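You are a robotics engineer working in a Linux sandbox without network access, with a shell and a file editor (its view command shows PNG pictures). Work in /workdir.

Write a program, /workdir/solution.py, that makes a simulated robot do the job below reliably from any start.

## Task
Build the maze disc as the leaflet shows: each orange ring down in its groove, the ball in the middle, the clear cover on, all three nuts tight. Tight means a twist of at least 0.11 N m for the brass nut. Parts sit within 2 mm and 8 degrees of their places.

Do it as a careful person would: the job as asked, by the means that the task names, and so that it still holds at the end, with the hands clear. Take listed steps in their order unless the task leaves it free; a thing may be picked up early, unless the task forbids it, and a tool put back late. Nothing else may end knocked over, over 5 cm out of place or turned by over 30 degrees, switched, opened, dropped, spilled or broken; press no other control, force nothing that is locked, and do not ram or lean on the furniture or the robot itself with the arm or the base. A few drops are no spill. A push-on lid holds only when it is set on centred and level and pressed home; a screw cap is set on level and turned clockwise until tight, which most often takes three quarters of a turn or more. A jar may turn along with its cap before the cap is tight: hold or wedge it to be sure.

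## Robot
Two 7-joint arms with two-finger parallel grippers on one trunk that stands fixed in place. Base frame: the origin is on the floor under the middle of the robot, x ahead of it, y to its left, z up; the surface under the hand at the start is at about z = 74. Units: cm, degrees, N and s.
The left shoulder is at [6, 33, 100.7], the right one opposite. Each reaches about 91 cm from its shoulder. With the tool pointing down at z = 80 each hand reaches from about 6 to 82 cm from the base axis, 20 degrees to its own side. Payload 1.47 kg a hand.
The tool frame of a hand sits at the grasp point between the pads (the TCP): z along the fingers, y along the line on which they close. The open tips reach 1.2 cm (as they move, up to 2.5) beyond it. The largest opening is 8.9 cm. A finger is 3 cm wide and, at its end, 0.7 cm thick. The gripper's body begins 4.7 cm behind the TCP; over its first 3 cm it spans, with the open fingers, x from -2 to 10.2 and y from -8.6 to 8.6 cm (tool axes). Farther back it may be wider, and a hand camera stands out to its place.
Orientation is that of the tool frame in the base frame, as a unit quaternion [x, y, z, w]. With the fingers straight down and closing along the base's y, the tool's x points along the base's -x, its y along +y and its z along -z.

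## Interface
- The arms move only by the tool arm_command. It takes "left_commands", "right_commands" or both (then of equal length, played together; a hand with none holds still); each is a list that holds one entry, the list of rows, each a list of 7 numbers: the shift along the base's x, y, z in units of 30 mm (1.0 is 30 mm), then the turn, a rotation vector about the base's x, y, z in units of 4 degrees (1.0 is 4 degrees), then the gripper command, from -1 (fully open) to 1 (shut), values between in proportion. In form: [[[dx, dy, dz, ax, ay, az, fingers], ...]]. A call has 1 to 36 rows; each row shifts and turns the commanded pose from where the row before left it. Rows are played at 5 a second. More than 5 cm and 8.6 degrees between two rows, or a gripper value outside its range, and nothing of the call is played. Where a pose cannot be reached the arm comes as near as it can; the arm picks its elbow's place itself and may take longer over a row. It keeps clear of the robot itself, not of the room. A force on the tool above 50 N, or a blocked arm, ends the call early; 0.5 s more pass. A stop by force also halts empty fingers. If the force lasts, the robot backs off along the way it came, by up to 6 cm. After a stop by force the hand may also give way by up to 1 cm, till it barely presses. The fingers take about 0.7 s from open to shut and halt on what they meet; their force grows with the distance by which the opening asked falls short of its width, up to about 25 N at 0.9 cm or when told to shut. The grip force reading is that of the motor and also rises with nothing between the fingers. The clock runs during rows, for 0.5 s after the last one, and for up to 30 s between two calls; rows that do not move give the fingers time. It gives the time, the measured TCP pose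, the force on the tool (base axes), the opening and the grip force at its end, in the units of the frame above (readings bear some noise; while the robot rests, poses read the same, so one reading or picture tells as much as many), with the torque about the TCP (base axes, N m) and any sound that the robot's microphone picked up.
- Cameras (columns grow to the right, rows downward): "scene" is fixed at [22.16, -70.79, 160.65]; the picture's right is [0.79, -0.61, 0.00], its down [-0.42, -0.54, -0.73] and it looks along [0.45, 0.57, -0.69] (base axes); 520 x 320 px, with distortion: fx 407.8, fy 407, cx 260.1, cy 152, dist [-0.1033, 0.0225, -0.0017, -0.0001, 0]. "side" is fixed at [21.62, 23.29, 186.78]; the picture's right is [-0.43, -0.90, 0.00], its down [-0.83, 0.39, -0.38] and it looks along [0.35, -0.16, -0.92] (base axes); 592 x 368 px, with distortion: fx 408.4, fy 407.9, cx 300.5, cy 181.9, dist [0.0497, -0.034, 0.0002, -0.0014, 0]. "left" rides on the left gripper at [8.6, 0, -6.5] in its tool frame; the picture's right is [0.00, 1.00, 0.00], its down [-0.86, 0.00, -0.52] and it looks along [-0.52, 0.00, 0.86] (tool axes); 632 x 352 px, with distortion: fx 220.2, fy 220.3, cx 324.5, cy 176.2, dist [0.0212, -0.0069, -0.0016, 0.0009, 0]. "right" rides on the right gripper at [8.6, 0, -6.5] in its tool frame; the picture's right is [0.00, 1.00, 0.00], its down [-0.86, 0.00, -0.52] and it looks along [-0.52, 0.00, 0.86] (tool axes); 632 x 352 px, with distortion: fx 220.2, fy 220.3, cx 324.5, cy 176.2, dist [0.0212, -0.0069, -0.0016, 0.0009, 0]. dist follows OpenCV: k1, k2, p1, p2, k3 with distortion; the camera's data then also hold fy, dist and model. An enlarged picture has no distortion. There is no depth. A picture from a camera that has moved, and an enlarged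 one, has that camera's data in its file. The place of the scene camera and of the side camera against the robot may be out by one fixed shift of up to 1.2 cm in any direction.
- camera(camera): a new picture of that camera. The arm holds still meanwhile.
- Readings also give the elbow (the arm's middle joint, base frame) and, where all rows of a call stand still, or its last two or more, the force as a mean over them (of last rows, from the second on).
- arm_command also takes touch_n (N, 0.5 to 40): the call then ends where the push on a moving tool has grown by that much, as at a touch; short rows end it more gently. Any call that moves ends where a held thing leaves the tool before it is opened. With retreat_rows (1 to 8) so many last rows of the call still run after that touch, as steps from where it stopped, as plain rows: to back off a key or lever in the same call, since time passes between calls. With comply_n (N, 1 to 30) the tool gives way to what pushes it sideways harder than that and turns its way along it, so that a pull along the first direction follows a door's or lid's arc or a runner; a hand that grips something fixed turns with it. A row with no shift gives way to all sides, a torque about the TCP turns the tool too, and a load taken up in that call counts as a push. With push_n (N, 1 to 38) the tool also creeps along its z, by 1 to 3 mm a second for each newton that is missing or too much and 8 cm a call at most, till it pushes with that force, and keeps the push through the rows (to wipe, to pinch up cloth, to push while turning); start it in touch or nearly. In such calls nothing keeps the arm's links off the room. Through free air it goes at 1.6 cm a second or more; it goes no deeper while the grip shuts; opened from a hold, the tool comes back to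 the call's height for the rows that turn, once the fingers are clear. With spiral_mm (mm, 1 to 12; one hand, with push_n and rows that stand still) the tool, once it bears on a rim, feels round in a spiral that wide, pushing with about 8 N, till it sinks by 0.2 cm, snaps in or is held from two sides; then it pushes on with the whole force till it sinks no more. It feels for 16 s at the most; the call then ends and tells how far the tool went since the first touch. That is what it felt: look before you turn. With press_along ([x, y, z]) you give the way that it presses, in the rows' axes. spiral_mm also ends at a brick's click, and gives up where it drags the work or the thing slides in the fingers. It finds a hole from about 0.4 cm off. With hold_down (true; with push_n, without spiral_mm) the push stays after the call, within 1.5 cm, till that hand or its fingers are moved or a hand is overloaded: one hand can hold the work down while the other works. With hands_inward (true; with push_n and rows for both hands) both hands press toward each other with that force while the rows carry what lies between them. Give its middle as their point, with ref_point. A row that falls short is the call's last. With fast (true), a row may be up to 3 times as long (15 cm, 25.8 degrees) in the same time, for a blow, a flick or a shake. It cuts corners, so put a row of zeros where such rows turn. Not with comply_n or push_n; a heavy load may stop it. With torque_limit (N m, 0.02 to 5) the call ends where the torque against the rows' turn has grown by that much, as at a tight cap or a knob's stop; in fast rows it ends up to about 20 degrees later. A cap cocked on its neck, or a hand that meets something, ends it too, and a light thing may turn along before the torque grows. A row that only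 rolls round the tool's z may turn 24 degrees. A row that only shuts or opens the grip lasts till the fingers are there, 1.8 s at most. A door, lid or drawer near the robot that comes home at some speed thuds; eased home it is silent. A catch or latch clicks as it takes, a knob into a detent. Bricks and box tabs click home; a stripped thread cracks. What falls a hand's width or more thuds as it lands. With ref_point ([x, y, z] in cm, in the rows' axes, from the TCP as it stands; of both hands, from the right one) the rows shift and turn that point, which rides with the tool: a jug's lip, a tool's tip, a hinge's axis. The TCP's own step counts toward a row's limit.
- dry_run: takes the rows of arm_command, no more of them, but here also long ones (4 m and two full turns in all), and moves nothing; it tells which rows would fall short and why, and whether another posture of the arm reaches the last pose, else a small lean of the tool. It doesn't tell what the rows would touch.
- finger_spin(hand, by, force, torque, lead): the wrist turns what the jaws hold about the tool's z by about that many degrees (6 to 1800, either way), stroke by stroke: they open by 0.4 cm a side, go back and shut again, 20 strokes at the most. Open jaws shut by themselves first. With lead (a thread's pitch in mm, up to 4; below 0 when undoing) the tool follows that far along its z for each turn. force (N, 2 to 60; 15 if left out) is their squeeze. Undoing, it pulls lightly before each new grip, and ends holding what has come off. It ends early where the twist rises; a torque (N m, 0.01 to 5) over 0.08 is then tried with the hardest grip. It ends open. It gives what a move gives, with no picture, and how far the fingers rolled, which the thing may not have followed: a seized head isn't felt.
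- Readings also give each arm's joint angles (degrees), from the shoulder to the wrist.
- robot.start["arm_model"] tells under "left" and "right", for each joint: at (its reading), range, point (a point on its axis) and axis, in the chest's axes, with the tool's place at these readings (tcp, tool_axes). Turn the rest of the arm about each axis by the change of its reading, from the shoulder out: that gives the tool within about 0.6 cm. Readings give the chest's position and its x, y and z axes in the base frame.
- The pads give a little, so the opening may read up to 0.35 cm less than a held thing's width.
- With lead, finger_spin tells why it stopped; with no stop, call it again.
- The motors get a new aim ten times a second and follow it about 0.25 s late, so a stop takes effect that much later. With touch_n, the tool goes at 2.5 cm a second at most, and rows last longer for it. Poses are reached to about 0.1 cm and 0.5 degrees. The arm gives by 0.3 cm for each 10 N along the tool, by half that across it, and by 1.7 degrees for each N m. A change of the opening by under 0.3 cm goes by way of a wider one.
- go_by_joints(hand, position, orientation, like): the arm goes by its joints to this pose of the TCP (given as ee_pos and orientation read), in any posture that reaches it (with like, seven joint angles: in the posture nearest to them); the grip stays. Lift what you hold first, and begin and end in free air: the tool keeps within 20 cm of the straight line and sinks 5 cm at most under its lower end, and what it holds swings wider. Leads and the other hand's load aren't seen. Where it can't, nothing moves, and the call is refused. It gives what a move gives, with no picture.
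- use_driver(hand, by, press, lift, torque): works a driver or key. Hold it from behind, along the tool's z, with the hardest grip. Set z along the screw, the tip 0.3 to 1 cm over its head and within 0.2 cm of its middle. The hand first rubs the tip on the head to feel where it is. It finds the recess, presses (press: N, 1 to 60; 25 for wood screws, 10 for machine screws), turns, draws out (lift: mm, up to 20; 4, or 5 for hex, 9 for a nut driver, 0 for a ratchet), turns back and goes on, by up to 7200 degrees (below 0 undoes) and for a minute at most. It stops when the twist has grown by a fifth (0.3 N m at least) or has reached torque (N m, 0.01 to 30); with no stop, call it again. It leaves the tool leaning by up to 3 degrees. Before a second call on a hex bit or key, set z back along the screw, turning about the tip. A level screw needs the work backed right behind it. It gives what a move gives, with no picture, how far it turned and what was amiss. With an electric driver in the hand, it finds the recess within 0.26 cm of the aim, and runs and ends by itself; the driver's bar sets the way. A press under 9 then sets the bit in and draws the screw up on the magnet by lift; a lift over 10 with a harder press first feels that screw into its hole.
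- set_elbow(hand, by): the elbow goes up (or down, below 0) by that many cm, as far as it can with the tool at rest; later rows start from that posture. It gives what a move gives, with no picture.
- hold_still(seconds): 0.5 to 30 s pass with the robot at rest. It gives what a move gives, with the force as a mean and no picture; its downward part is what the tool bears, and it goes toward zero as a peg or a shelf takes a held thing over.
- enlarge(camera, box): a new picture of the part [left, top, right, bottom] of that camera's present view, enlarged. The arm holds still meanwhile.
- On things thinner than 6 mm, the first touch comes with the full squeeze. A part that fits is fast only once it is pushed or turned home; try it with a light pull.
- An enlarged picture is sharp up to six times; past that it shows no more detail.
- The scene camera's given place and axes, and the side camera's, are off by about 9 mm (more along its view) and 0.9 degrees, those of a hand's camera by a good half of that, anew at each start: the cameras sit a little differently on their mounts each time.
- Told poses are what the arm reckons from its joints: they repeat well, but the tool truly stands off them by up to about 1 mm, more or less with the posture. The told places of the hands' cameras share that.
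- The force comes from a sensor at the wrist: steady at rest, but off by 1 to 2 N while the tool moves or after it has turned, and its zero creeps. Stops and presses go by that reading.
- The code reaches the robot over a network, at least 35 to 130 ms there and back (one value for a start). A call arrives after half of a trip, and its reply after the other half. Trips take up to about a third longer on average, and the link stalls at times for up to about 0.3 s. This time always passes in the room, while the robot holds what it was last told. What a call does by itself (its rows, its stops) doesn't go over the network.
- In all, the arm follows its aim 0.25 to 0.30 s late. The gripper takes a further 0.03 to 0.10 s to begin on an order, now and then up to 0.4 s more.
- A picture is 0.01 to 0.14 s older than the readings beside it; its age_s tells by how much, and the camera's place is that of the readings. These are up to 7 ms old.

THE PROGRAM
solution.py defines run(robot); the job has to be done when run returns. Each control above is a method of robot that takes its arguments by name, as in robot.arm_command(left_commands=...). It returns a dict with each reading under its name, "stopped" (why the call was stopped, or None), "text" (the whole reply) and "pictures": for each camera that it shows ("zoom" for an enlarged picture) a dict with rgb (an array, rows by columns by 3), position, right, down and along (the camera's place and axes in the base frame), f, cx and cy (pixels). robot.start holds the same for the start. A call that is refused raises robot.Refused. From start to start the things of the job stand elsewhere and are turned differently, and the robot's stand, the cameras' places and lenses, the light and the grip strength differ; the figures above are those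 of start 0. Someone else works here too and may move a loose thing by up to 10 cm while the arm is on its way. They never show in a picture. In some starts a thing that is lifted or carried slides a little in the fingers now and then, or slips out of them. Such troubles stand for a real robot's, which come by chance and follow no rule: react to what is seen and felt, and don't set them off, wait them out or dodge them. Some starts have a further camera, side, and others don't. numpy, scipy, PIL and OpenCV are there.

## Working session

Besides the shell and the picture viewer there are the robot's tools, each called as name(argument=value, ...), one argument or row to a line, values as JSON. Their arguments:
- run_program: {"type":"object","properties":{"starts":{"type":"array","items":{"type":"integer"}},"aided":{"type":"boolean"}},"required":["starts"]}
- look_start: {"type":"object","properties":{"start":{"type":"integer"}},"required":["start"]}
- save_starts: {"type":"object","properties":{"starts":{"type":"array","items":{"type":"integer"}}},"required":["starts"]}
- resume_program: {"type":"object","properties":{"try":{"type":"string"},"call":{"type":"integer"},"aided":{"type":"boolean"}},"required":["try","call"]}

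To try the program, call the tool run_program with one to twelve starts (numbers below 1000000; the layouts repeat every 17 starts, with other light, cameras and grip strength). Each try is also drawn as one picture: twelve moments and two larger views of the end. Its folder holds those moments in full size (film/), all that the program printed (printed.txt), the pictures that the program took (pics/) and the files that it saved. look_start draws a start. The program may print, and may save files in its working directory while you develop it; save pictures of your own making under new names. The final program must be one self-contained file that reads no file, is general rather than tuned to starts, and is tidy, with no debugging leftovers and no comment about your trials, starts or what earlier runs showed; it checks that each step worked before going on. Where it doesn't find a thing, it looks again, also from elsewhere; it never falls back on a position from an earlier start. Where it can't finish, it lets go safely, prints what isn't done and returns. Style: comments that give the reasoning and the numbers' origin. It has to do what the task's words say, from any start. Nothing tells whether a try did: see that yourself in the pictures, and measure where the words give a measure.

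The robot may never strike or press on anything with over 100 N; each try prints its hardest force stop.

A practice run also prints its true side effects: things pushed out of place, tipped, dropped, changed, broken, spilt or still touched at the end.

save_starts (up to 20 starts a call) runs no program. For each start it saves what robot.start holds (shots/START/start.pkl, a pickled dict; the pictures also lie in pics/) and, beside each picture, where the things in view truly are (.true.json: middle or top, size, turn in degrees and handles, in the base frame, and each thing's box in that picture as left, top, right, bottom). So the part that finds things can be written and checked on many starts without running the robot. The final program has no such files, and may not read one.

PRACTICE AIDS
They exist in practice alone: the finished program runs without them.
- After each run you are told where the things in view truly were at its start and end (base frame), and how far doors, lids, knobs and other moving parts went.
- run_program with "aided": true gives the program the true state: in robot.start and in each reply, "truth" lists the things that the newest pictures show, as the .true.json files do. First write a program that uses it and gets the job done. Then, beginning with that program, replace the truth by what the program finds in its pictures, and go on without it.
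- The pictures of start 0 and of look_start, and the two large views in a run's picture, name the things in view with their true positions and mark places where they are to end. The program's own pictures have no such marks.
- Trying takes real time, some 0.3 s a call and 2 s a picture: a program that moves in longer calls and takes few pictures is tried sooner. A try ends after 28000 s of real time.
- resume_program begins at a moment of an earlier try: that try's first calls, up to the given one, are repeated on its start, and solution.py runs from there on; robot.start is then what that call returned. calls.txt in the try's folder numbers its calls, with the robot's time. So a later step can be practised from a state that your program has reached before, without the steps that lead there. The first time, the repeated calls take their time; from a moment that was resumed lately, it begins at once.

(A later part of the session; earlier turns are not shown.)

run_program(
  starts=[18,19,20,21,22,23,24,25,26,27,28,29],
  aided=true,
)

```text
start 18: the program ran to its end; ended at 135 s after 70 calls; force stops 0; side effects: none; picture: runs/011_start18/film.png
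truly, at the start (base frame, cm): smallest maze ring middle [55.3, -42.2, 74.9], turned -139.0 degrees; small maze ring middle [72.0, 31.0, 74.9], turned -57.0 degrees; large maze ring middle [83.4, -28.1, 74.9], turned 177.0 degrees; largest maze ring middle [51.5, -19.7, 74.9], turned 89.0 degrees; steel ball middle [69.3, -18.2, 74.6], turned -160.0 degrees; clear cover middle [52.0, 28.1, 76.1], turned 100.0 degrees; brass nut middle [47.2, -2.1, 74.7], turned -66.0 degrees; brass nut middle [85.7, 31.7, 74.7], turned -101.0 degrees; brass nut middle [73.1, 45.7, 74.7], turned 92.0 degrees; maze dish middle [60.5, 2.0, 76.4], turned -90.0 degrees; cover rest middle [56.4, 26.4, 74.6], turned -101.0 degrees
truly, at the end (base frame, cm): smallest maze ring middle [55.3, -42.2, 74.9], turned -139.0 degrees; small maze ring middle [72.0, 31.0, 74.9], turned -57.0 degrees; large maze ring middle [83.4, -28.1, 74.9], turned 177.0 degrees; largest maze ring middle [51.5, -19.7, 74.9], turned 89.0 degrees; steel ball middle [69.3, -18.2, 74.6], turned -160.0 degrees; clear cover middle [52.0, 28.1, 76.1], turned 100.0 degrees; brass nut middle [47.2, -2.1, 74.7], turned -66.0 degrees; brass nut middle [85.7, 31.7, 74.7], turned -101.0 degrees; brass nut middle [73.1, 45.7, 74.7], turned 92.0 degrees; tower pole middle [55.0, 70.0, 76.9], turned -90.0 degrees; lamp module middle [56.0, 60.0, 76.1], turned -90.0 degrees; lamp module middle [67.0, 59.0, 76.1], turned -90.0 degrees; ball holder middle [73.5, -14.0, 74.6], turned -90.0 degrees; tower lid middle [67.0, 69.5, 74.8], turned -90.0 degrees; maze dish middle [60.5, 2.0, 76.4], turned -90.0 degrees

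start 19: the program ran to its end; ended at 133 s after 68 calls; force stops 0; side effects: none; picture: runs/011_start19/film.png
truly, at the start (base frame, cm): smallest maze ring middle [72.4, -11.7, 74.9], turned 87.0 degrees; small maze ring middle [84.2, 63.3, 74.9], turned -116.0 degrees; large maze ring middle [76.2, -23.7, 74.9], turned -75.0 degrees; largest maze ring middle [46.5, -6.6, 74.9], turned 129.0 degrees; steel ball middle [45.5, 13.0, 74.6], turned 35.0 degrees; clear cover middle [54.3, 44.3, 76.1], turned 161.0 degrees; brass nut middle [71.9, 48.4, 74.7], turned -61.0 degrees; brass nut middle [72.8, 62.1, 74.7], turned 83.0 degrees; brass nut middle [70.9, 37.8, 74.7], turned -164.0 degrees; ball holder middle [73.5, 1.0, 74.6], turned -90.0 degrees; maze dish middle [60.5, 17.0, 76.4], turned -90.0 degrees; cover rest middle [55.8, 45.8, 74.6], turned -99.0 degrees; leaflet middle [87.9, 15.7, 87.3], turned -92.0 degrees
truly, at the end (base frame, cm): smallest maze ring middle [72.4, -11.7, 74.9], turned 87.0 degrees; small maze ring middle [84.2, 63.3, 74.9], turned -116.0 degrees; large maze ring middle [76.2, -23.7, 74.9], turned -75.0 degrees; largest maze ring middle [46.5, -6.6, 74.9], turned 129.0 degrees; steel ball middle [45.5, 13.0, 74.6], turned 35.0 degrees; clear cover middle [54.3, 44.3, 76.1], turned 161.0 degrees; brass nut middle [71.9, 48.4, 74.7], turned -61.0 degrees; brass nut middle [72.8, 62.1, 74.7], turned 83.0 degrees; brass nut middle [70.9, 37.8, 74.7], turned -164.0 degrees; lamp module middle [56.0, 75.0, 76.1], turned -90.0 degrees; tower pole middle [55.0, 85.0, 76.9], turned -90.0 degrees; cover rest middle [55.8, 45.8, 74.6], turned -99.0 degrees; ball holder middle [73.5, 1.0, 74.6], turned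 -90.0 degrees; lamp module middle [67.0, 74.0, 76.1], turned -90.0 degrees; tower lid middle [67.0, 84.5, 74.8], turned -90.0 degrees; maze dish middle [60.5, 17.0, 76.4], turned -90.0 degrees

start 20: the program ran to its end; ended at 136 s after 75 calls; force stops 0; side effects: none; picture: runs/011_start20/film.png
truly, at the start (base frame, cm): smallest maze ring middle [42.7, -33.7, 74.9], turned 126.0 degrees; small maze ring middle [71.7, 29.0, 74.9], turned -77.0 degrees; large maze ring middle [68.0, -39.3, 74.9], turned 98.0 degrees; largest maze ring middle [43.9, -19.2, 74.9], turned -78.0 degrees; steel ball middle [74.3, -4.5, 74.6], turned -175.0 degrees; clear cover middle [45.9, 31.3, 75.9], turned -68.0 degrees; brass nut middle [74.7, 41.4, 74.7], turned -150.0 degrees; brass nut middle [86.5, 30.3, 74.7], turned 128.0 degrees; brass nut middle [66.5, 17.5, 74.7], turned 125.0 degrees; cover rest middle [53.8, 26.9, 74.6], turned -95.0 degrees; maze dish middle [60.5, 2.0, 76.4], turned -90.0 degrees; ball holder middle [73.5, -14.0, 74.6], turned -90.0 degrees
truly, at the end (base frame, cm): smallest maze ring middle [42.7, -33.7, 74.9], turned 126.0 degrees; small maze ring middle [71.7, 29.0, 74.9], turned -77.0 degrees; large maze ring middle [68.0, -39.3, 74.9], turned 98.0 degrees; largest maze ring middle [43.9, -19.2, 74.9], turned -78.0 degrees; steel ball middle [74.3, -4.5, 74.6], turned -175.0 degrees; clear cover middle [45.9, 31.3, 75.9], turned -68.0 degrees; brass nut middle [74.7, 41.4, 74.7], turned -150.0 degrees; brass nut middle [86.5, 30.3, 74.7], turned 128.0 degrees; brass nut middle [66.5, 17.5, 74.7], turned 125.0 degrees; tower pole middle [55.0, 70.0, 76.9], turned -90.0 degrees; lamp module middle [56.0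, 60.0, 76.1], turned -90.0 degrees; lamp module middle [67.0, 59.0, 76.1], turned -90.0 degrees; ball holder middle [73.5, -14.0, 74.6], turned -90.0 degrees; tower lid middle [67.0, 69.5, 74.8], turned -90.0 degrees; maze dish middle [60.5, 2.0, 76.4], turned -90.0 degrees

start 21: the program ran to its end; ended at 135 s after 71 calls; force stops 0; side effects: none; picture: runs/011_start21/film.png
truly, at the start (base frame, cm): smallest maze ring middle [65.2, -31.5, 74.9], turned -142.0 degrees; small maze ring middle [89.2, 35.3, 74.9], turned -16.0 degrees; large maze ring middle [85.2, -29.0, 74.9], turned 136.0 degrees; largest maze ring middle [49.3, -28.8, 74.9], turned -62.0 degrees; steel ball middle [72.9, -7.3, 74.6], turned -151.0 degrees; clear cover middle [47.7, 24.4, 76.0], turned 1.0 degrees; brass nut middle [64.7, 16.8, 74.7], turned -70.0 degrees; brass nut middle [70.5, 20.2, 74.7], turned -43.0 degrees; brass nut middle [62.8, 35.9, 74.7], turned -88.0 degrees; cover rest middle [55.7, 25.6, 74.6], turned -88.0 degrees; maze dish middle [60.5, 2.0, 76.4], turned -90.0 degrees
truly, at the end (base frame, cm): smallest maze ring middle [65.2, -31.5, 74.9], turned -142.0 degrees; small maze ring middle [89.2, 35.3, 74.9], turned -16.0 degrees; large maze ring middle [85.2, -29.0, 74.9], turned 136.0 degrees; largest maze ring middle [49.3, -28.8, 74.9], turned -62.0 degrees; steel ball middle [72.9, -7.3, 74.6], turned -151.0 degrees; clear cover middle [47.7, 24.4, 76.0], turned 1.0 degrees; brass nut middle [64.7, 16.8, 74.7], turned -70.0 degrees; brass nut middle [70.5, 20.2, 74.7], turned -43.0 degrees; brass nut middle [62.8, 35.9, 74.7], turned -88.0 degrees; tower pole middle [55.0, 70.0, 76.9], turned -90.0 degrees; lamp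 module middle [56.0, 60.0, 76.1], turned -90.0 degrees; lamp module middle [67.0, 59.0, 76.1], turned -90.0 degrees; ball holder middle [73.5, -14.0, 74.6], turned -90.0 degrees; tower lid middle [67.0, 69.5, 74.8], turned -90.0 degrees; maze dish middle [60.5, 2.0, 76.4], turned -90.0 degrees

start 22: the program ran to its end; ended at 144 s after 74 calls; force stops 0; side effects: none; picture: runs/011_start22/film.png
truly, at the start (base frame, cm): smallest maze ring middle [54.4, -19.5, 74.9], turned -78.0 degrees; small maze ring middle [83.2, 46.4, 74.9], turned 179.0 degrees; large maze ring middle [70.2, -26.4, 74.9], turned -82.0 degrees; largest maze ring middle [43.3, -7.2, 74.9], turned -90.0 degrees; steel ball middle [73.9, 16.4, 74.6], turned 1.0 degrees; clear cover middle [46.4, 39.2, 75.8], turned 49.0 degrees; brass nut middle [71.2, 27.6, 74.7], turned -13.0 degrees; brass nut middle [72.2, 35.6, 74.7], turned -33.0 degrees; brass nut middle [67.8, 41.5, 74.7], turned -38.0 degrees; cover rest middle [56.1, 39.8, 74.6], turned -82.0 degrees; maze dish middle [60.5, 12.0, 76.4], turned -90.0 degrees; leaflet middle [89.3, 11.8, 87.3], turned -91.0 degrees; ball holder middle [73.5, -4.0, 74.6], turned -90.0 degrees
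truly, at the end (base frame, cm): smallest maze ring middle [54.4, -19.5, 74.9], turned -78.0 degrees; small maze ring middle [83.2, 46.4, 74.9], turned 179.0 degrees; large maze ring middle [70.2, -26.4, 74.9], turned -82.0 degrees; largest maze ring middle [43.3, -7.2, 74.9], turned -90.0 degrees; steel ball middle [73.9, 16.4, 74.6], turned 1.0 degrees; clear cover middle [46.4, 39.2, 75.8], turned 49.0 degrees; brass nut middle [71.2, 27.6, 74.7], turned -13.0 degrees; brass nut middle [72.2, 35.6, 74.7], turned -33.0 degrees; brass nut middle [67.8, 41.5, 74.7], turned -38.0 degrees; lamp module middle [56.0, 70.0, 76.1], turned -90.0 degrees; tower pole middle [55.0, 80.0, 76.9], turned -90.0 degrees; ball holder middle [73.5, -4.0, 74.6], turned -90.0 degrees; lamp module middle [67.0, 69.0, 76.1], turned -90.0 degrees; cover rest middle [56.1, 39.8, 74.6], turned -82.0 degrees; tower lid middle [67.0, 79.5, 74.8], turned -90.0 degrees; maze dish middle [60.5, 12.0, 76.4], turned -90.0 degrees

start 23: the program ran to its end; ended at 148 s after 76 calls; force stops 0; side effects: none; picture: runs/011_start23/film.png
truly, at the start (base frame, cm): smallest maze ring middle [55.5, -28.6, 74.9], turned 71.0 degrees; small maze ring middle [85.8, 57.8, 74.9], turned -109.0 degrees; large maze ring middle [73.5, -18.6, 74.9], turned -1.0 degrees; largest maze ring middle [43.7, -9.1, 74.9], turned 168.0 degrees; steel ball middle [55.5, -1.0, 74.6], turned 166.0 degrees; clear cover middle [50.5, 36.7, 75.8], turned -92.0 degrees; brass nut middle [75.5, 30.8, 74.7], turned -119.0 degrees; brass nut middle [70.5, 40.6, 74.7], turned 5.0 degrees; brass nut middle [80.6, 35.7, 74.7], turned -62.0 degrees; lamp module middle [56.0, 70.0, 76.1], turned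 -90.0 degrees; tower pole middle [55.0, 80.0, 76.9], turned -90.0 degrees; lamp module middle [67.0, 69.0, 76.1], turned -90.0 degrees
truly, at the end (base frame, cm): smallest maze ring middle [55.5, -28.6, 74.9], turned 71.0 degrees; small maze ring middle [85.8, 57.8, 74.9], turned -109.0 degrees; large maze ring middle [73.5, -18.6, 74.9], turned -1.0 degrees; largest maze ring middle [43.7, -9.1, 74.9], turned 168.0 degrees; steel ball middle [55.5, -1.0, 74.6], turned 166.0 degrees; clear cover middle [50.5, 36.7, 75.8], turned -92.0 degrees; brass nut middle [75.5, 30.8, 74.7], turned -119.0 degrees; brass nut middle [70.5, 40.6, 74.7], turned 5.0 degrees; brass nut middle [80.6, 35.7, 74.7], turned -62.0 degrees; lamp module middle [56.0, 70.0, 76.1], turned -90.0 degrees; tower pole middle [55.0, 80.0, 76.9], turned -90.0 degrees; lamp module middle [67.0, 69.0, 76.1], turned -90.0 degrees; ball holder middle [73.5, -4.0, 74.6], turned -90.0 degrees; tower lid middle [67.0, 79.5, 74.8], turned -90.0 degrees; maze dish middle [60.5, 12.0, 76.4], turned -90.0 degrees

start 24: the program ran to its end; ended at 148 s after 76 calls; force stops 0; side effects: none; picture: runs/011_start24/film.png
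truly, at the start (base frame, cm): smallest maze ring middle [42.4, -28.7, 74.9], turned 6.0 degrees; small maze ring middle [84.1, 58.2, 74.9], turned -87.0 degrees; large maze ring middle [80.0, -24.3, 74.9], turned -95.0 degrees; largest maze ring middle [49.5, -11.7, 74.9], turned 141.0 degrees; steel ball middle [75.1, 19.1, 74.6], turned -61.0 degrees; clear cover middle [48.3, 42.7, 76.1], turned 139.0 degrees; brass nut middle [45.6, 9.3, 74.7], turned -38.0 degrees; brass nut middle [75.0, 37.9, 74.7], turned -144.0 degrees; brass nut middle [67.4, 37.0, 74.7], turned 104.0 degrees; maze dish middle [60.5, 12.0, 76.4], turned -90.0 degrees; cover rest middle [52.8, 35.2, 74.6], turned -99.0 degrees; ball holder middle [73.5, -4.0, 74.6], turned -90.0 degrees
truly, at the end (base frame, cm): smallest maze ring middle [42.4, -28.7, 74.9], turned 6.0 degrees; small maze ring middle [84.1, 58.2, 74.9], turned -87.0 degrees; large maze ring middle [80.0, -24.3, 74.9], turned -95.0 degrees; largest maze ring middle [49.5, -11.7, 74.9], turned 141.0 degrees; steel ball middle [75.1, 19.1, 74.6], turned -61.0 degrees; clear cover middle [48.3, 42.7, 76.1], turned 139.0 degrees; brass nut middle [45.6, 9.3, 74.7], turned -38.0 degrees; brass nut middle [75.0, 37.9, 74.7], turned -144.0 degrees; brass nut middle [67.4, 37.0, 74.7], turned 104.0 degrees; lamp module middle [56.0, 70.0, 76.1], turned -90.0 degrees; tower pole middle [55.0, 80.0, 76.9], turned -90.0 degrees; ball holder middle [73.5, -4.0, 74.6], turned -90.0 degrees; lamp module middle [67.0, 69.0, 76.1], turned -90.0 degrees; tower lid middle [67.0, 79.5, 74.8], turned -90.0 degrees; cover rest middle [52.8, 35.2, 74.6], turned -99.0 degrees; maze dish middle [60.5, 12.0, 76.4], turned -90.0 degrees

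start 25: the program ran to its end; ended at 150 s after 75 calls; force stops 0; side effects: none; picture: runs/011_start25/film.png
truly, at the start (base frame, cm): smallest maze ring middle [60.3, -30.2, 74.9], turned -53.0 degrees; small maze ring middle [74.5, 47.7, 74.9], turned 94.0 degrees; large maze ring middle [84.0, -25.2, 74.9], turned -157.0 degrees; largest maze ring middle [56.3, -11.2, 74.9], turned -74.0 degrees; steel ball middle [68.2, -9.4, 74.6], turned -169.0 degrees; clear cover middle [54.4, 42.8, 76.1], turned 21.0 degrees; brass nut middle [70.6, 36.5, 74.7], turned -110.0 degrees; brass nut middle [83.1, 50.0, 74.7], turned -147.0 degrees; brass nut middle [76.1, 37.7, 74.7], turned -153.0 degrees; lamp module middle [61.0, 75.0, 76.1], turned -90.0 degrees; cover rest middle [56.4, 45.1, 74.6], turned -64.0 degrees
truly, at the end (base frame, cm): smallest maze ring middle [60.3, -30.2, 74.9], turned -53.0 degrees; small maze ring middle [74.5, 47.7, 74.9], turned 94.0 degrees; large maze ring middle [84.0, -25.2, 74.9], turned -157.0 degrees; largest maze ring middle [56.3, -11.2, 74.9], turned -74.0 degrees; steel ball middle [68.2, -9.4, 74.6], turned -169.0 degrees; clear cover middle [54.4, 42.8, 76.1], turned 21.0 degrees; brass nut middle [70.6, 36.5, 74.7], turned -110.0 degrees; brass nut middle [83.1, 50.0, 74.7], turned -147.0 degrees; brass nut middle [76.1, 37.7, 74.7], turned -153.0 degrees; lamp module middle [61.0, 75.0, 76.1], turned -90.0 degrees; ball holder middle [78.5, 1.0, 74.6], turned -90.0 degrees; cover rest middle [56.4, 45.1, 74.6], turned -64.0 degrees; tower pole middle [60.0, 85.0, 76.9], turned -90.0 degrees; lamp module middle [72.0, 74.0, 76.1], turned -90.0 degrees; maze dish middle [65.5, 17.0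, 76.4], turned -90.0 degrees

start 26: the program ran to its end; ended at 147 s after 74 calls; force stops 0; side effects: none; picture: runs/011_start26/film.png
truly, at the start (base frame, cm): smallest maze ring middle [54.2, -32.8, 74.9], turned -61.0 degrees; small maze ring middle [73.9, 52.1, 74.9], turned -117.0 degrees; large maze ring middle [75.6, -23.3, 74.9], turned -89.0 degrees; largest maze ring middle [50.7, -13.3, 74.9], turned -63.0 degrees; steel ball middle [55.1, -25.9, 74.6], turned -139.0 degrees; clear cover middle [44.3, 37.7, 76.1], turned 8.0 degrees; brass nut middle [63.4, 26.3, 74.7], turned -69.0 degrees; brass nut middle [44.9, 12.2, 74.7], turned -64.0 degrees; brass nut middle [76.7, 38.0, 74.7], turned 109.0 degrees; maze dish middle [60.5, 12.0, 76.4], turned -90.0 degrees; cover rest middle [48.9, 37.3, 74.6], turned -89.0 degrees; ball holder middle [73.5, -4.0, 74.6], turned -90.0 degrees
truly, at the end (base frame, cm): smallest maze ring middle [54.2, -32.8, 74.9], turned -61.0 degrees; small maze ring middle [73.9, 52.1, 74.9], turned -117.0 degrees; large maze ring middle [75.6, -23.3, 74.9], turned -89.0 degrees; largest maze ring middle [50.7, -13.3, 74.9], turned -63.0 degrees; steel ball middle [55.1, -25.9, 74.6], turned -139.0 degrees; clear cover middle [44.3, 37.7, 76.1], turned 8.0 degrees; brass nut middle [63.4, 26.3, 74.7], turned -69.0 degrees; brass nut middle [44.9, 12.2, 74.7], turned -64.0 degrees; brass nut middle [76.7, 38.0, 74.7], turned 109.0 degrees; lamp module middle [56.0, 70.0, 76.1], turned -90.0 degrees; tower pole middle [55.0, 80.0, 76.9], turned -90.0 degrees; ball holder middle [73.5, -4.0, 74.6], turned -90.0 degrees; lamp module middle [67.0, 69.0, 76.1], turned -90.0 degrees; cover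 rest middle [48.9, 37.3, 74.6], turned -89.0 degrees; tower lid middle [67.0, 79.5, 74.8], turned -90.0 degrees; maze dish middle [60.5, 12.0, 76.4], turned -90.0 degrees

start 27: the program ran to its end; ended at 138 s after 72 calls; force stops 0; side effects: none; picture: runs/011_start27/film.png
truly, at the start (base frame, cm): smallest maze ring middle [70.1, -35.2, 74.9], turned 165.0 degrees; small maze ring middle [79.2, 47.1, 74.9], turned 25.0 degrees; large maze ring middle [56.2, -42.0, 74.9], turned -117.0 degrees; largest maze ring middle [58.6, -20.7, 74.9], turned -55.0 degrees; steel ball middle [74.2, -24.2, 74.6], turned 126.0 degrees; clear cover middle [55.8, 28.7, 76.1], turned 105.0 degrees; brass nut middle [75.4, 31.9, 74.7], turned -153.0 degrees; brass nut middle [72.3, 16.2, 74.7], turned -54.0 degrees; brass nut middle [43.6, 11.1, 74.7], turned -20.0 degrees; maze dish middle [60.5, 2.0, 76.4], turned -90.0 degrees; cover rest middle [60.6, 23.9, 74.6], turned -94.0 degrees
truly, at the end (base frame, cm): smallest maze ring middle [70.1, -35.2, 74.9], turned 165.0 degrees; small maze ring middle [79.2, 47.1, 74.9], turned 25.0 degrees; large maze ring middle [56.2, -42.0, 74.9], turned -117.0 degrees; largest maze ring middle [58.6, -20.7, 74.9], turned -55.0 degrees; steel ball middle [74.2, -24.2, 74.6], turned 126.0 degrees; clear cover middle [55.8, 28.7, 76.1], turned 105.0 degrees; brass nut middle [75.4, 31.9, 74.7], turned -153.0 degrees; brass nut middle [72.3, 16.2, 74.7], turned -54.0 degrees; brass nut middle [43.6, 11.1, 74.7], turned -20.0 degrees; lamp module middle [56.0, 60.0, 76.1], turned -90.0 degrees; lamp module middle [67.0, 59.0, 76.1], turned -90.0 degrees; ball holder middle [73.5, -14.0, 74.6],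 turned -90.0 degrees; tower lid middle [67.0, 69.5, 74.8], turned -90.0 degrees; maze dish middle [60.5, 2.0, 76.4], turned -90.0 degrees

start 28: the program ran to its end; ended at 137 s after 73 calls; force stops 0; side effects: none; picture: runs/011_start28/film.png
truly, at the start (base frame, cm): smallest maze ring middle [52.6, -41.7, 74.9], turned -169.0 degrees; small maze ring middle [72.8, 36.6, 74.9], turned 8.0 degrees; large maze ring middle [73.5, -40.2, 74.9], turned -66.0 degrees; largest maze ring middle [54.0, -21.5, 74.9], turned -158.0 degrees; steel ball middle [49.3, -35.3, 74.6], turned 41.0 degrees; clear cover middle [51.0, 32.3, 75.9], turned -16.0 degrees; brass nut middle [74.2, 12.1, 74.7], turned 137.0 degrees; brass nut middle [72.3, 18.4, 74.7], turned -124.0 degrees; brass nut middle [84.2, 32.1, 74.7], turned -164.0 degrees; maze dish middle [60.5, 2.0, 76.4], turned -90.0 degrees; ball holder middle [73.5, -14.0, 74.6], turned -90.0 degrees; cover rest middle [58.3, 26.5, 74.6], turned -115.0 degrees
truly, at the end (base frame, cm): smallest maze ring middle [52.6, -41.7, 74.9], turned -169.0 degrees; small maze ring middle [72.8, 36.6, 74.9], turned 8.0 degrees; large maze ring middle [73.5, -40.2, 74.9], turned -66.0 degrees; largest maze ring middle [54.0, -21.5, 74.9], turned -158.0 degrees; steel ball middle [49.3, -35.3, 74.6], turned 41.0 degrees; clear cover middle [51.0, 32.3, 75.9], turned -16.0 degrees; brass nut middle [74.2, 12.1, 74.7], turned 137.0 degrees; brass nut middle [72.3, 18.4, 74.7], turned -124.0 degrees; brass nut middle [84.2, 32.1, 74.7], turned -164.0 degrees; tower pole middle [55.0, 70.0, 76.9], turned -90.0 degrees; lamp module middle [56.0, 60.0, 76.1], turned -90.0 degrees; lamp module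 middle [67.0, 59.0, 76.1], turned -90.0 degrees; ball holder middle [73.5, -14.0, 74.6], turned -90.0 degrees; tower lid middle [67.0, 69.5, 74.8], turned -90.0 degrees; maze dish middle [60.5, 2.0, 76.4], turned -90.0 degrees

start 29: the program ran to its end; ended at 145 s after 78 calls; force stops 0; side effects: none; picture: runs/011_start29/film.png
truly, at the start (base frame, cm): smallest maze ring middle [52.3, -31.2, 74.9], turned -123.0 degrees; small maze ring middle [88.1, 51.3, 74.9], turned 107.0 degrees; large maze ring middle [68.2, -33.7, 74.9], turned -111.0 degrees; largest maze ring middle [50.8, -11.9, 74.9], turned -44.0 degrees; clear cover middle [52.7, 49.0, 75.8], turned 97.0 degrees; brass nut middle [75.8, 26.3, 74.7], turned 28.0 degrees; brass nut middle [75.1, 37.5, 74.7], turned 138.0 degrees; brass nut middle [67.1, 27.3, 74.7], turned -121.0 degrees; maze dish middle [60.5, 12.0, 76.4], turned -90.0 degrees; cover rest middle [54.7, 38.7, 74.6], turned -84.0 degrees; ball holder middle [73.5, -4.0, 74.6], turned -90.0 degrees
truly, at the end (base frame, cm): smallest maze ring middle [52.3, -31.2, 74.9], turned -123.0 degrees; small maze ring middle [88.1, 51.3, 74.9], turned 107.0 degrees; large maze ring middle [68.2, -33.7, 74.9], turned -111.0 degrees; largest maze ring middle [50.8, -11.9, 74.9], turned -44.0 degrees; steel ball middle [74.3, 16.4, 74.6], turned -57.0 degrees; clear cover middle [52.7, 49.0, 75.8], turned 97.0 degrees; brass nut middle [75.8, 26.3, 74.7], turned 28.0 degrees; brass nut middle [75.1, 37.5, 74.7], turned 138.0 degrees; brass nut middle [67.1, 27.3, 74.7], turned -121.0 degrees; lamp module middle [56.0, 70.0, 76.1], turned -90.0 degrees; tower pole middle [55.0, 80.0, 76.9], turned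 -90.0 degrees; ball holder middle [73.5, -4.0, 74.6], turned -90.0 degrees; lamp module middle [67.0, 69.0, 76.1], turned -90.0 degrees; cover rest middle [54.7, 38.7, 74.6], turned -84.0 degrees; tower lid middle [67.0, 79.5, 74.8], turned -90.0 degrees; maze dish middle [60.5, 12.0, 76.4], turned -90.0 degrees
```

run_program(
  starts=[30,31,32,33,34,35,37,38,43,46],
  aided=true,
)

```text
start 30: the program ran to its end; ended at 135 s after 69 calls; force stops 0; side effects: none; picture: runs/012_start30/film.png
truly, at the start (base frame, cm): smallest maze ring middle [56.5, -24.8, 74.9], turned -141.0 degrees; small maze ring middle [73.6, 61.4, 74.9], turned -100.0 degrees; large maze ring middle [74.5, -21.5, 74.9], turned 127.0 degrees; largest maze ring middle [48.0, -4.3, 74.9], turned -66.0 degrees; steel ball middle [62.7, -3.8, 74.6], turned 163.0 degrees; clear cover middle [55.0, 48.9, 76.1], turned 17.0 degrees; brass nut middle [66.1, 7.0, 74.7], turned 86.0 degrees; brass nut middle [74.7, 16.7, 74.7], turned 123.0 degrees; brass nut middle [76.0, 34.6, 74.7], turned -78.0 degrees; maze dish middle [60.5, 22.0, 76.4], turned -90.0 degrees; cover rest middle [58.3, 42.4, 74.6], turned -106.0 degrees
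truly, at the end (base frame, cm): smallest maze ring middle [56.5, -24.8, 74.9], turned -141.0 degrees; small maze ring middle [73.6, 61.4, 74.9], turned -100.0 degrees; large maze ring middle [74.5, -21.5, 74.9], turned 127.0 degrees; largest maze ring middle [48.0, -4.3, 74.9], turned -66.0 degrees; steel ball middle [62.7, -3.8, 74.6], turned 163.0 degrees; clear cover middle [55.0, 48.9, 76.1], turned 17.0 degrees; brass nut middle [66.1, 7.0, 74.7], turned 86.0 degrees; brass nut middle [74.7, 16.7, 74.7], turned 123.0 degrees; brass nut middle [76.0, 34.6, 74.7], turned -78.0 degrees; lamp module middle [56.0, 80.0, 76.1], turned -90.0 degrees; ball holder middle [73.5, 6.0, 74.6], turned -90.0 degrees; tower pole middle [55.0, 90.0, 76.9], turned -90.0 degrees; lamp module middle [67.0, 79.0, 76.1], turned -90.0 degrees; cover rest middle [58.3, 42.4, 74.6], turned -106.0 degrees; maze dish middle [60.5, 22.0, 76.4], turned -90.0 degrees; tower lid middle [67.0, 89.5, 74.8], turned -90.0 degrees

start 31: the program ran to its end; ended at 139 s after 68 calls; force stops 0; side effects: none; picture: runs/012_start31/film.png
truly, at the start (base frame, cm): smallest maze ring middle [46.4, -18.0, 74.9], turned -30.0 degrees; small maze ring middle [78.1, 60.8, 74.9], turned 103.0 degrees; large maze ring middle [81.3, -21.1, 74.9], turned 73.0 degrees; largest maze ring middle [59.0, -0.9, 74.9], turned 89.0 degrees; steel ball middle [68.4, -23.6, 74.6], turned 9.0 degrees; clear cover middle [55.4, 54.8, 75.6], turned -110.0 degrees; brass nut middle [75.2, 35.0, 74.7], turned 32.0 degrees; brass nut middle [66.5, 38.0, 74.7], turned 137.0 degrees; brass nut middle [72.3, 40.5, 74.7], turned 146.0 degrees; maze dish middle [60.5, 22.0, 76.4], turned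 -90.0 degrees; cover rest middle [55.4, 40.7, 74.6], turned -77.0 degrees
truly, at the end (base frame, cm): smallest maze ring middle [46.4, -18.0, 74.9], turned -30.0 degrees; small maze ring middle [78.1, 60.8, 74.9], turned 103.0 degrees; large maze ring middle [81.3, -21.1, 74.9], turned 73.0 degrees; largest maze ring middle [59.0, -0.9, 74.9], turned 89.0 degrees; steel ball middle [68.4, -23.6, 74.6], turned 9.0 degrees; clear cover middle [55.4, 54.8, 75.6], turned -110.0 degrees; brass nut middle [75.2, 35.0, 74.7], turned 32.0 degrees; brass nut middle [66.5, 38.0, 74.7], turned 137.0 degrees; brass nut middle [72.3, 40.5, 74.7], turned 146.0 degrees; lamp module middle [56.0, 80.0, 76.1], turned -90.0 degrees; ball holder middle [73.5, 6.0, 74.6], turned -90.0 degrees; tower pole middle [55.0, 90.0, 76.9], turned -90.0 degrees; cover rest middle [55.4, 40.7, 74.6], turned -77.0 degrees; lamp module middle [67.0, 79.0, 76.1], turned -90.0 degrees; maze dish middle [60.5, 22.0, 76.4], turned -90.0 degrees; tower lid middle [67.0, 89.5, 74.8], turned -90.0 degrees

start 32: the program ran to its end; ended at 153 s after 74 calls; force stops 0; side effects: none; picture: runs/012_start32/film.png
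truly, at the start (base frame, cm): smallest maze ring middle [46.4, -34.5, 74.9], turned 141.0 degrees; small maze ring middle [85.5, 38.1, 74.9], turned -20.0 degrees; large maze ring middle [73.0, -31.1, 74.9], turned 0.0 degrees; largest maze ring middle [54.4, -11.5, 74.9], turned -129.0 degrees; steel ball middle [73.8, -11.6, 74.6], turned -123.0 degrees; clear cover middle [51.3, 39.7, 76.1], turned -28.0 degrees; brass nut middle [44.1, 14.4, 74.7], turned 172.0 degrees; brass nut middle [71.0, 24.3, 74.7], turned -1.0 degrees; brass nut middle [75.4, 27.4, 74.7], turned -72.0 degrees; lamp module middle [56.0, 70.0, 76.1], turned -90.0 degrees; tower pole middle [55.0, 80.0, 76.9], turned -90.0 degrees; lamp module middle [67.0, 69.0, 76.1], turned -90.0 degrees; tower lid middle [67.0, 79.5, 74.8], turned -90.0 degrees; cover rest middle [57.7, 38.8, 74.6], turned -112.0 degrees; ball holder middle [73.5, -4.0, 74.6], turned -90.0 degrees
truly, at the end (base frame, cm): smallest maze ring middle [46.4, -34.5, 74.9], turned 141.0 degrees; small maze ring middle [85.5, 38.1, 74.9], turned -20.0 degrees; large maze ring middle [73.0, -31.1, 74.9], turned 0.0 degrees; largest maze ring middle [54.4, -11.5, 74.9], turned -129.0 degrees; steel ball middle [73.8, -11.6, 74.6], turned -123.0 degrees; clear cover middle [51.3, 39.7, 76.1], turned -28.0 degrees; brass nut middle [44.1, 14.4, 74.7], turned 172.0 degrees; brass nut middle [71.0, 24.3, 74.7], turned -1.0 degrees; brass nut middle [75.4, 27.4, 74.7], turned -72.0 degrees; lamp module middle [56.0, 70.0, 76.1], turned -90.0 degrees; lamp module middle [67.0, 69.0, 76.1], turned -90.0 degrees; ball holder middle [73.5, -4.0, 74.6], turned -90.0 degrees; tower lid middle [67.0, 79.5, 74.8], turned -90.0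 degrees; cover rest middle [57.7, 38.8, 74.6], turned -112.0 degrees; maze dish middle [60.5, 12.0, 76.4], turned -90.0 degrees

start 33: the program ran to its end; ended at 145 s after 70 calls; force stops 0; side effects: none; picture: runs/012_start33/film.png
truly, at the start (base frame, cm): smallest maze ring middle [59.2, -32.7, 74.9], turned -58.0 degrees; small maze ring middle [84.4, 44.9, 74.9], turned 95.0 degrees; large maze ring middle [59.2, -16.1, 74.9], turned -55.0 degrees; largest maze ring middle [38.1, -5.1, 74.9], turned 33.0 degrees; steel ball middle [67.4, -2.3, 74.6], turned -68.0 degrees; clear cover middle [52.6, 42.0, 76.1], turned 85.0 degrees; brass nut middle [76.4, 3.8, 74.7], turned 32.0 degrees; brass nut middle [67.3, 42.5, 74.7], turned 169.0 degrees; brass nut middle [73.1, 29.8, 74.7], turned -156.0 degrees; lamp module middle [56.0, 70.0, 76.1], turned -90.0 degrees; ball holder middle [73.5, -4.0, 74.6], turned -90.0 degrees; tower pole middle [55.0, 80.0, 76.9], turned -90.0 degrees; cover rest middle [56.1, 41.1, 74.6], turned -81.0 degrees; lamp module middle [67.0, 69.0, 76.1], turned -90.0 degrees
truly, at the end (base frame, cm): smallest maze ring middle [59.2, -32.7, 74.9], turned -58.0 degrees; small maze ring middle [84.4, 44.9, 74.9], turned 95.0 degrees; large maze ring middle [59.2, -16.1, 74.9], turned -55.0 degrees; largest maze ring middle [38.1, -5.1, 74.9], turned 33.0 degrees; steel ball middle [67.4, -2.3, 74.6], turned -68.0 degrees; clear cover middle [52.6, 42.0, 76.1], turned 85.0 degrees; brass nut middle [76.4, 3.8, 74.7], turned 32.0 degrees; brass nut middle [67.3, 42.5, 74.7], turned 169.0 degrees; brass nut middle [73.1, 29.8, 74.7], turned -156.0 degrees; lamp module middle [56.0, 70.0, 76.1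], turned -90.0 degrees; tower pole middle [55.0, 80.0, 76.9], turned -90.0 degrees; ball holder middle [73.5, -4.0, 74.6], turned -90.0 degrees; lamp module middle [67.0, 69.0, 76.1], turned -90.0 degrees; cover rest middle [56.1, 41.1, 74.6], turned -81.0 degrees; tower lid middle [67.0, 79.5, 74.8], turned -90.0 degrees; maze dish middle [60.5, 12.0, 76.4], turned -90.0 degrees

start 34: the program ran to its end; ended at 146 s after 72 calls; force stops 0; side effects: none; picture: runs/012_start34/film.png
truly, at the start (base frame, cm): smallest maze ring middle [38.8, -2.4, 74.9], turned 154.0 degrees; small maze ring middle [73.7, 38.8, 74.9], turned -110.0 degrees; large maze ring middle [72.8, -37.9, 74.9], turned -28.0 degrees; largest maze ring middle [52.2, -23.5, 74.9], turned -21.0 degrees; clear cover middle [50.4, 28.2, 76.1], turned -4.0 degrees; brass nut middle [76.6, 27.7, 74.7], turned 146.0 degrees; brass nut middle [66.0, 14.9, 74.7], turned 161.0 degrees; brass nut middle [73.5, 9.0, 74.7], turned 151.0 degrees; tower pole middle [55.0, 70.0, 76.9], turned -90.0 degrees; lamp module middle [56.0, 60.0, 76.1], turned -90.0 degrees; lamp module middle [67.0, 59.0, 76.1], turned -90.0 degrees; tower lid middle [67.0, 69.5, 74.8], turned -90.0 degrees; maze dish middle [60.5, 2.0, 76.4], turned -90.0 degrees; ball holder middle [73.5, -14.0, 74.6], turned -90.0 degrees
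truly, at the end (base frame, cm): smallest maze ring middle [38.8, -2.4, 74.9], turned 154.0 degrees; small maze ring middle [73.7, 38.8, 74.9], turned -110.0 degrees; large maze ring middle [72.8, -37.9, 74.9], turned -28.0 degrees; largest maze ring middle [52.2, -23.5, 74.9], turned -21.0 degrees; steel ball middle [76.3, -21.2, 74.6], turned 94.0 degrees; clear cover middle [50.4, 28.2, 76.1], turned -4.0 degrees; brass nut middle [76.6, 27.7, 74.7], turned 146.0 degrees; brass nut middle [66.0, 14.9, 74.7], turned 161.0 degrees; brass nut middle [73.5, 9.0, 74.7], turned 151.0 degrees; tower pole middle [55.0, 70.0, 76.9], turned -90.0 degrees; lamp module middle [56.0, 60.0, 76.1], turned -90.0 degrees; lamp module middle [67.0, 59.0, 76.1], turned -90.0 degrees; ball holder middle [73.5, -14.0, 74.6], turned -90.0 degrees; tower lid middle [67.0, 69.5, 74.8], turned -90.0 degrees; maze dish middle [60.5, 2.0, 76.4], turned -90.0 degrees

start 35: the program ran to its end; ended at 136 s after 75 calls; force stops 0; side effects: none; picture: runs/012_start35/film.png
truly, at the start (base frame, cm): smallest maze ring middle [55.3, -42.2, 74.9], turned -139.0 degrees; small maze ring middle [72.0, 31.0, 74.9], turned -57.0 degrees; large maze ring middle [83.4, -28.1, 74.9], turned 177.0 degrees; largest maze ring middle [51.5, -19.7, 74.9], turned 89.0 degrees; steel ball middle [69.3, -18.2, 74.6], turned -160.0 degrees; clear cover middle [52.0, 28.1, 76.1], turned 100.0 degrees; brass nut middle [47.2, -2.1, 74.7], turned -66.0 degrees; brass nut middle [85.7, 31.7, 74.7], turned -101.0 degrees; brass nut middle [73.1, 45.7, 74.7], turned 92.0 degrees; maze dish middle [60.5, 2.0, 76.4], turned -90.0 degrees; cover rest middle [56.4, 26.4, 74.6],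 turned -101.0 degrees; ball holder middle [73.5, -14.0, 74.6], turned -90.0 degrees; leaflet middle [89.6, 4.8, 87.3], turned -92.0 degrees
truly, at the end (base frame, cm): smallest maze ring middle [55.3, -42.2, 74.9], turned -139.0 degrees; small maze ring middle [72.0, 31.0, 74.9], turned -57.0 degrees; large maze ring middle [83.4, -28.1, 74.9], turned 177.0 degrees; largest maze ring middle [51.5, -19.7, 74.9], turned 89.0 degrees; steel ball middle [69.3, -18.2, 74.6], turned -160.0 degrees; clear cover middle [52.0, 28.1, 76.1], turned 100.0 degrees; brass nut middle [47.2, -2.1, 74.7], turned -66.0 degrees; brass nut middle [85.7, 31.7, 74.7], turned -101.0 degrees; brass nut middle [73.1, 45.7, 74.7], turned 92.0 degrees; tower pole middle [55.0, 70.0, 76.9], turned -90.0 degrees; lamp module middle [56.0, 60.0, 76.1], turned -90.0 degrees; lamp module middle [67.0, 59.0, 76.1], turned -90.0 degrees; ball holder middle [73.5, -14.0, 74.6], turned -90.0 degrees; tower lid middle [67.0, 69.5, 74.8], turned -90.0 degrees; maze dish middle [60.5, 2.0, 76.4], turned -90.0 degrees

start 37: the program ran to its end; ended at 148 s after 78 calls; force stops 0; side effects: none; picture: runs/012_start37/film.png
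truly, at the start (base frame, cm): smallest maze ring middle [42.7, -33.7, 74.9], turned 126.0 degrees; small maze ring middle [71.7, 29.0, 74.9], turned -77.0 degrees; large maze ring middle [68.0, -39.3, 74.9], turned 98.0 degrees; largest maze ring middle [43.9, -19.2, 74.9], turned -78.0 degrees; clear cover middle [45.9, 31.3, 75.9], turned -68.0 degrees; brass nut middle [74.7, 41.4, 74.7], turned -150.0 degrees; brass nut middle [86.5, 30.3, 74.7], turned 128.0 degrees; brass nut middle [66.5, 17.5, 74.7], turned 125.0 degrees; tower pole middle [55.0, 70.0, 76.9], turned -90.0 degrees; lamp module middle [56.0, 60.0, 76.1], turned -90.0 degrees; lamp module middle [67.0, 59.0, 76.1], turned -90.0 degrees; tower lid middle [67.0, 69.5, 74.8], turned -90.0 degrees; ball holder middle [73.5, -14.0, 74.6], turned -90.0 degrees; maze dish middle [60.5, 2.0, 76.4], turned -90.0 degrees
truly, at the end (base frame, cm): smallest maze ring middle [42.7, -33.7, 74.9], turned 126.0 degrees; small maze ring middle [71.7, 29.0, 74.9], turned -77.0 degrees; large maze ring middle [68.0, -39.3, 74.9], turned 98.0 degrees; largest maze ring middle [43.9, -19.2, 74.9], turned -78.0 degrees; steel ball middle [74.3, -4.5, 74.6], turned -175.0 degrees; clear cover middle [45.9, 31.3, 75.9], turned -68.0 degrees; brass nut middle [74.7, 41.4, 74.7], turned -150.0 degrees; brass nut middle [86.5, 30.3, 74.7], turned 128.0 degrees; brass nut middle [66.5, 17.5, 74.7], turned 125.0 degrees; tower pole middle [55.0, 70.0, 76.9], turned -90.0 degrees; lamp module middle [56.0, 60.0, 76.1], turned -90.0 degrees; lamp module middle [67.0, 59.0, 76.1], turned -90.0 degrees; ball holder middle [73.5, -14.0, 74.6], turned -90.0 degrees; tower lid middle [67.0, 69.5, 74.8], turned -90.0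 degrees; maze dish middle [60.5, 2.0, 76.4], turned -90.0 degrees

start 38: the program ran to its end; ended at 145 s after 76 calls; force stops 0; side effects: none; picture: runs/012_start38/film.png
truly, at the start (base frame, cm): smallest maze ring middle [65.2, -31.5, 74.9], turned -142.0 degrees; small maze ring middle [89.2, 35.3, 74.9], turned -16.0 degrees; large maze ring middle [85.2, -29.0, 74.9], turned 136.0 degrees; largest maze ring middle [49.3, -28.8, 74.9], turned -62.0 degrees; steel ball middle [72.9, -7.3, 74.6], turned -151.0 degrees; clear cover middle [47.7, 24.4, 76.0], turned 1.0 degrees; brass nut middle [64.7, 16.8, 74.7], turned -70.0 degrees; brass nut middle [70.5, 20.2, 74.7], turned -43.0 degrees; brass nut middle [62.8, 35.9, 74.7], turned -88.0 degrees; tower pole middle [55.0, 70.0, 76.9], turned -90.0 degrees; lamp module middle [56.0, 60.0, 76.1], turned -90.0 degrees; lamp module middle [67.0, 59.0, 76.1], turned -90.0 degrees; tower lid middle [67.0, 69.5, 74.8], turned -90.0 degrees; maze dish middle [60.5, 2.0, 76.4], turned -90.0 degrees; ball holder middle [73.5, -14.0, 74.6], turned -90.0 degrees
truly, at the end (base frame, cm): smallest maze ring middle [65.2, -31.5, 74.9], turned -142.0 degrees; small maze ring middle [89.2, 35.3, 74.9], turned -16.0 degrees; large maze ring middle [85.2, -29.0, 74.9], turned 136.0 degrees; largest maze ring middle [49.3, -28.8, 74.9], turned -62.0 degrees; steel ball middle [72.9, -7.3, 74.6], turned -151.0 degrees; clear cover middle [47.7, 24.4, 76.0], turned 1.0 degrees; brass nut middle [64.7, 16.8, 74.7], turned -70.0 degrees; brass nut middle [70.5, 20.2, 74.7], turned -43.0 degrees; brass nut middle [62.8, 35.9, 74.7], turned -88.0 degrees; tower pole middle [55.0, 70.0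, 76.9], turned -90.0 degrees; lamp module middle [56.0, 60.0, 76.1], turned -90.0 degrees; lamp module middle [67.0, 59.0, 76.1], turned -90.0 degrees; ball holder middle [73.5, -14.0, 74.6], turned -90.0 degrees; tower lid middle [67.0, 69.5, 74.8], turned -90.0 degrees; maze dish middle [60.5, 2.0, 76.4], turned -90.0 degrees

start 43: the program ran to its end; ended at 141 s after 73 calls; force stops 0; side effects: none; picture: runs/012_start43/film.png
truly, at the start (base frame, cm): smallest maze ring middle [54.2, -32.8, 74.9], turned -61.0 degrees; small maze ring middle [73.9, 52.1, 74.9], turned -117.0 degrees; large maze ring middle [75.6, -23.3, 74.9], turned -89.0 degrees; largest maze ring middle [50.7, -13.3, 74.9], turned -63.0 degrees; steel ball middle [55.1, -25.9, 74.6], turned -139.0 degrees; clear cover middle [44.3, 37.7, 76.1], turned 8.0 degrees; brass nut middle [63.4, 26.3, 74.7], turned -69.0 degrees; brass nut middle [44.9, 12.2, 74.7], turned -64.0 degrees; brass nut middle [76.7, 38.0, 74.7], turned 109.0 degrees; maze dish middle [60.5, 12.0, 76.4], turned -90.0 degrees; cover rest middle [48.9, 37.3, 74.6], turned -89.0 degrees
truly, at the end (base frame, cm): smallest maze ring middle [54.2, -32.8, 74.9], turned -61.0 degrees; small maze ring middle [73.9, 52.1, 74.9], turned -117.0 degrees; large maze ring middle [75.6, -23.3, 74.9], turned -89.0 degrees; largest maze ring middle [50.7, -13.3, 74.9], turned -63.0 degrees; steel ball middle [55.1, -25.9, 74.6], turned -139.0 degrees; clear cover middle [44.3, 37.7, 76.1], turned 8.0 degrees; brass nut middle [63.4, 26.3, 74.7], turned -69.0 degrees; brass nut middle [44.9, 12.2, 74.7], turned -64.0 degrees; brass nut middle [76.7, 38.0, 74.7], turned 109.0 degrees; lamp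 module middle [56.0, 70.0, 76.1], turned -90.0 degrees; tower pole middle [55.0, 80.0, 76.9], turned -90.0 degrees; lamp module middle [67.0, 69.0, 76.1], turned -90.0 degrees; ball holder middle [73.5, -4.0, 74.6], turned -90.0 degrees; cover rest middle [48.9, 37.3, 74.6], turned -89.0 degrees; tower lid middle [67.0, 79.5, 74.8], turned -90.0 degrees; maze dish middle [60.5, 12.0, 76.4], turned -90.0 degrees

start 46: the program ran to its end; ended at 141 s after 75 calls; force stops 0; side effects: none; picture: runs/012_start46/film.png
truly, at the start (base frame, cm): smallest maze ring middle [52.3, -31.2, 74.9], turned -123.0 degrees; small maze ring middle [88.1, 51.4, 74.9], turned 107.0 degrees; large maze ring middle [68.2, -33.6, 74.9], turned -111.0 degrees; largest maze ring middle [50.8, -11.9, 74.9], turned -44.0 degrees; steel ball middle [74.3, 16.4, 74.6], turned -57.0 degrees; clear cover middle [52.7, 49.0, 75.8], turned 97.0 degrees; brass nut middle [75.8, 26.3, 74.7], turned 28.0 degrees; brass nut middle [75.1, 37.6, 74.7], turned 138.0 degrees; brass nut middle [67.1, 27.4, 74.7], turned -121.0 degrees; cover rest middle [54.7, 38.8, 74.6], turned -84.0 degrees; maze dish middle [60.5, 12.0, 76.4], turned -90.0 degrees; ball holder middle [73.5, -4.0, 74.6], turned -90.0 degrees
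truly, at the end (base frame, cm): smallest maze ring middle [52.3, -31.2, 74.9], turned -123.0 degrees; small maze ring middle [88.1, 51.4, 74.9], turned 107.0 degrees; large maze ring middle [68.2, -33.6, 74.9], turned -111.0 degrees; largest maze ring middle [50.8, -11.9, 74.9], turned -44.0 degrees; steel ball middle [74.3, 16.4, 74.6], turned -57.0 degrees; clear cover middle [52.7, 49.0, 75.8], turned 97.0 degrees; brass nut middle [75.8, 26.3, 74.7], turned 28.0 degrees; brass nut middle [75.1, 37.6, 74.7], turned 138.0 degrees; brass nut middle [67.1, 27.4, 74.7], turned -121.0 degrees; lamp module middle [56.0, 70.0, 76.1], turned -90.0 degrees; tower pole middle [55.0, 80.0, 76.9], turned -90.0 degrees; ball holder middle [73.5, -4.0, 74.6], turned -90.0 degrees; lamp module middle [67.0, 69.0, 76.1], turned -90.0 degrees; cover rest middle [54.7, 38.8, 74.6], turned -84.0 degrees; tower lid middle [67.0, 79.5, 74.8], turned -90.0 degrees; maze dish middle [60.5, 12.0, 76.4], turned -90.0 degrees
```

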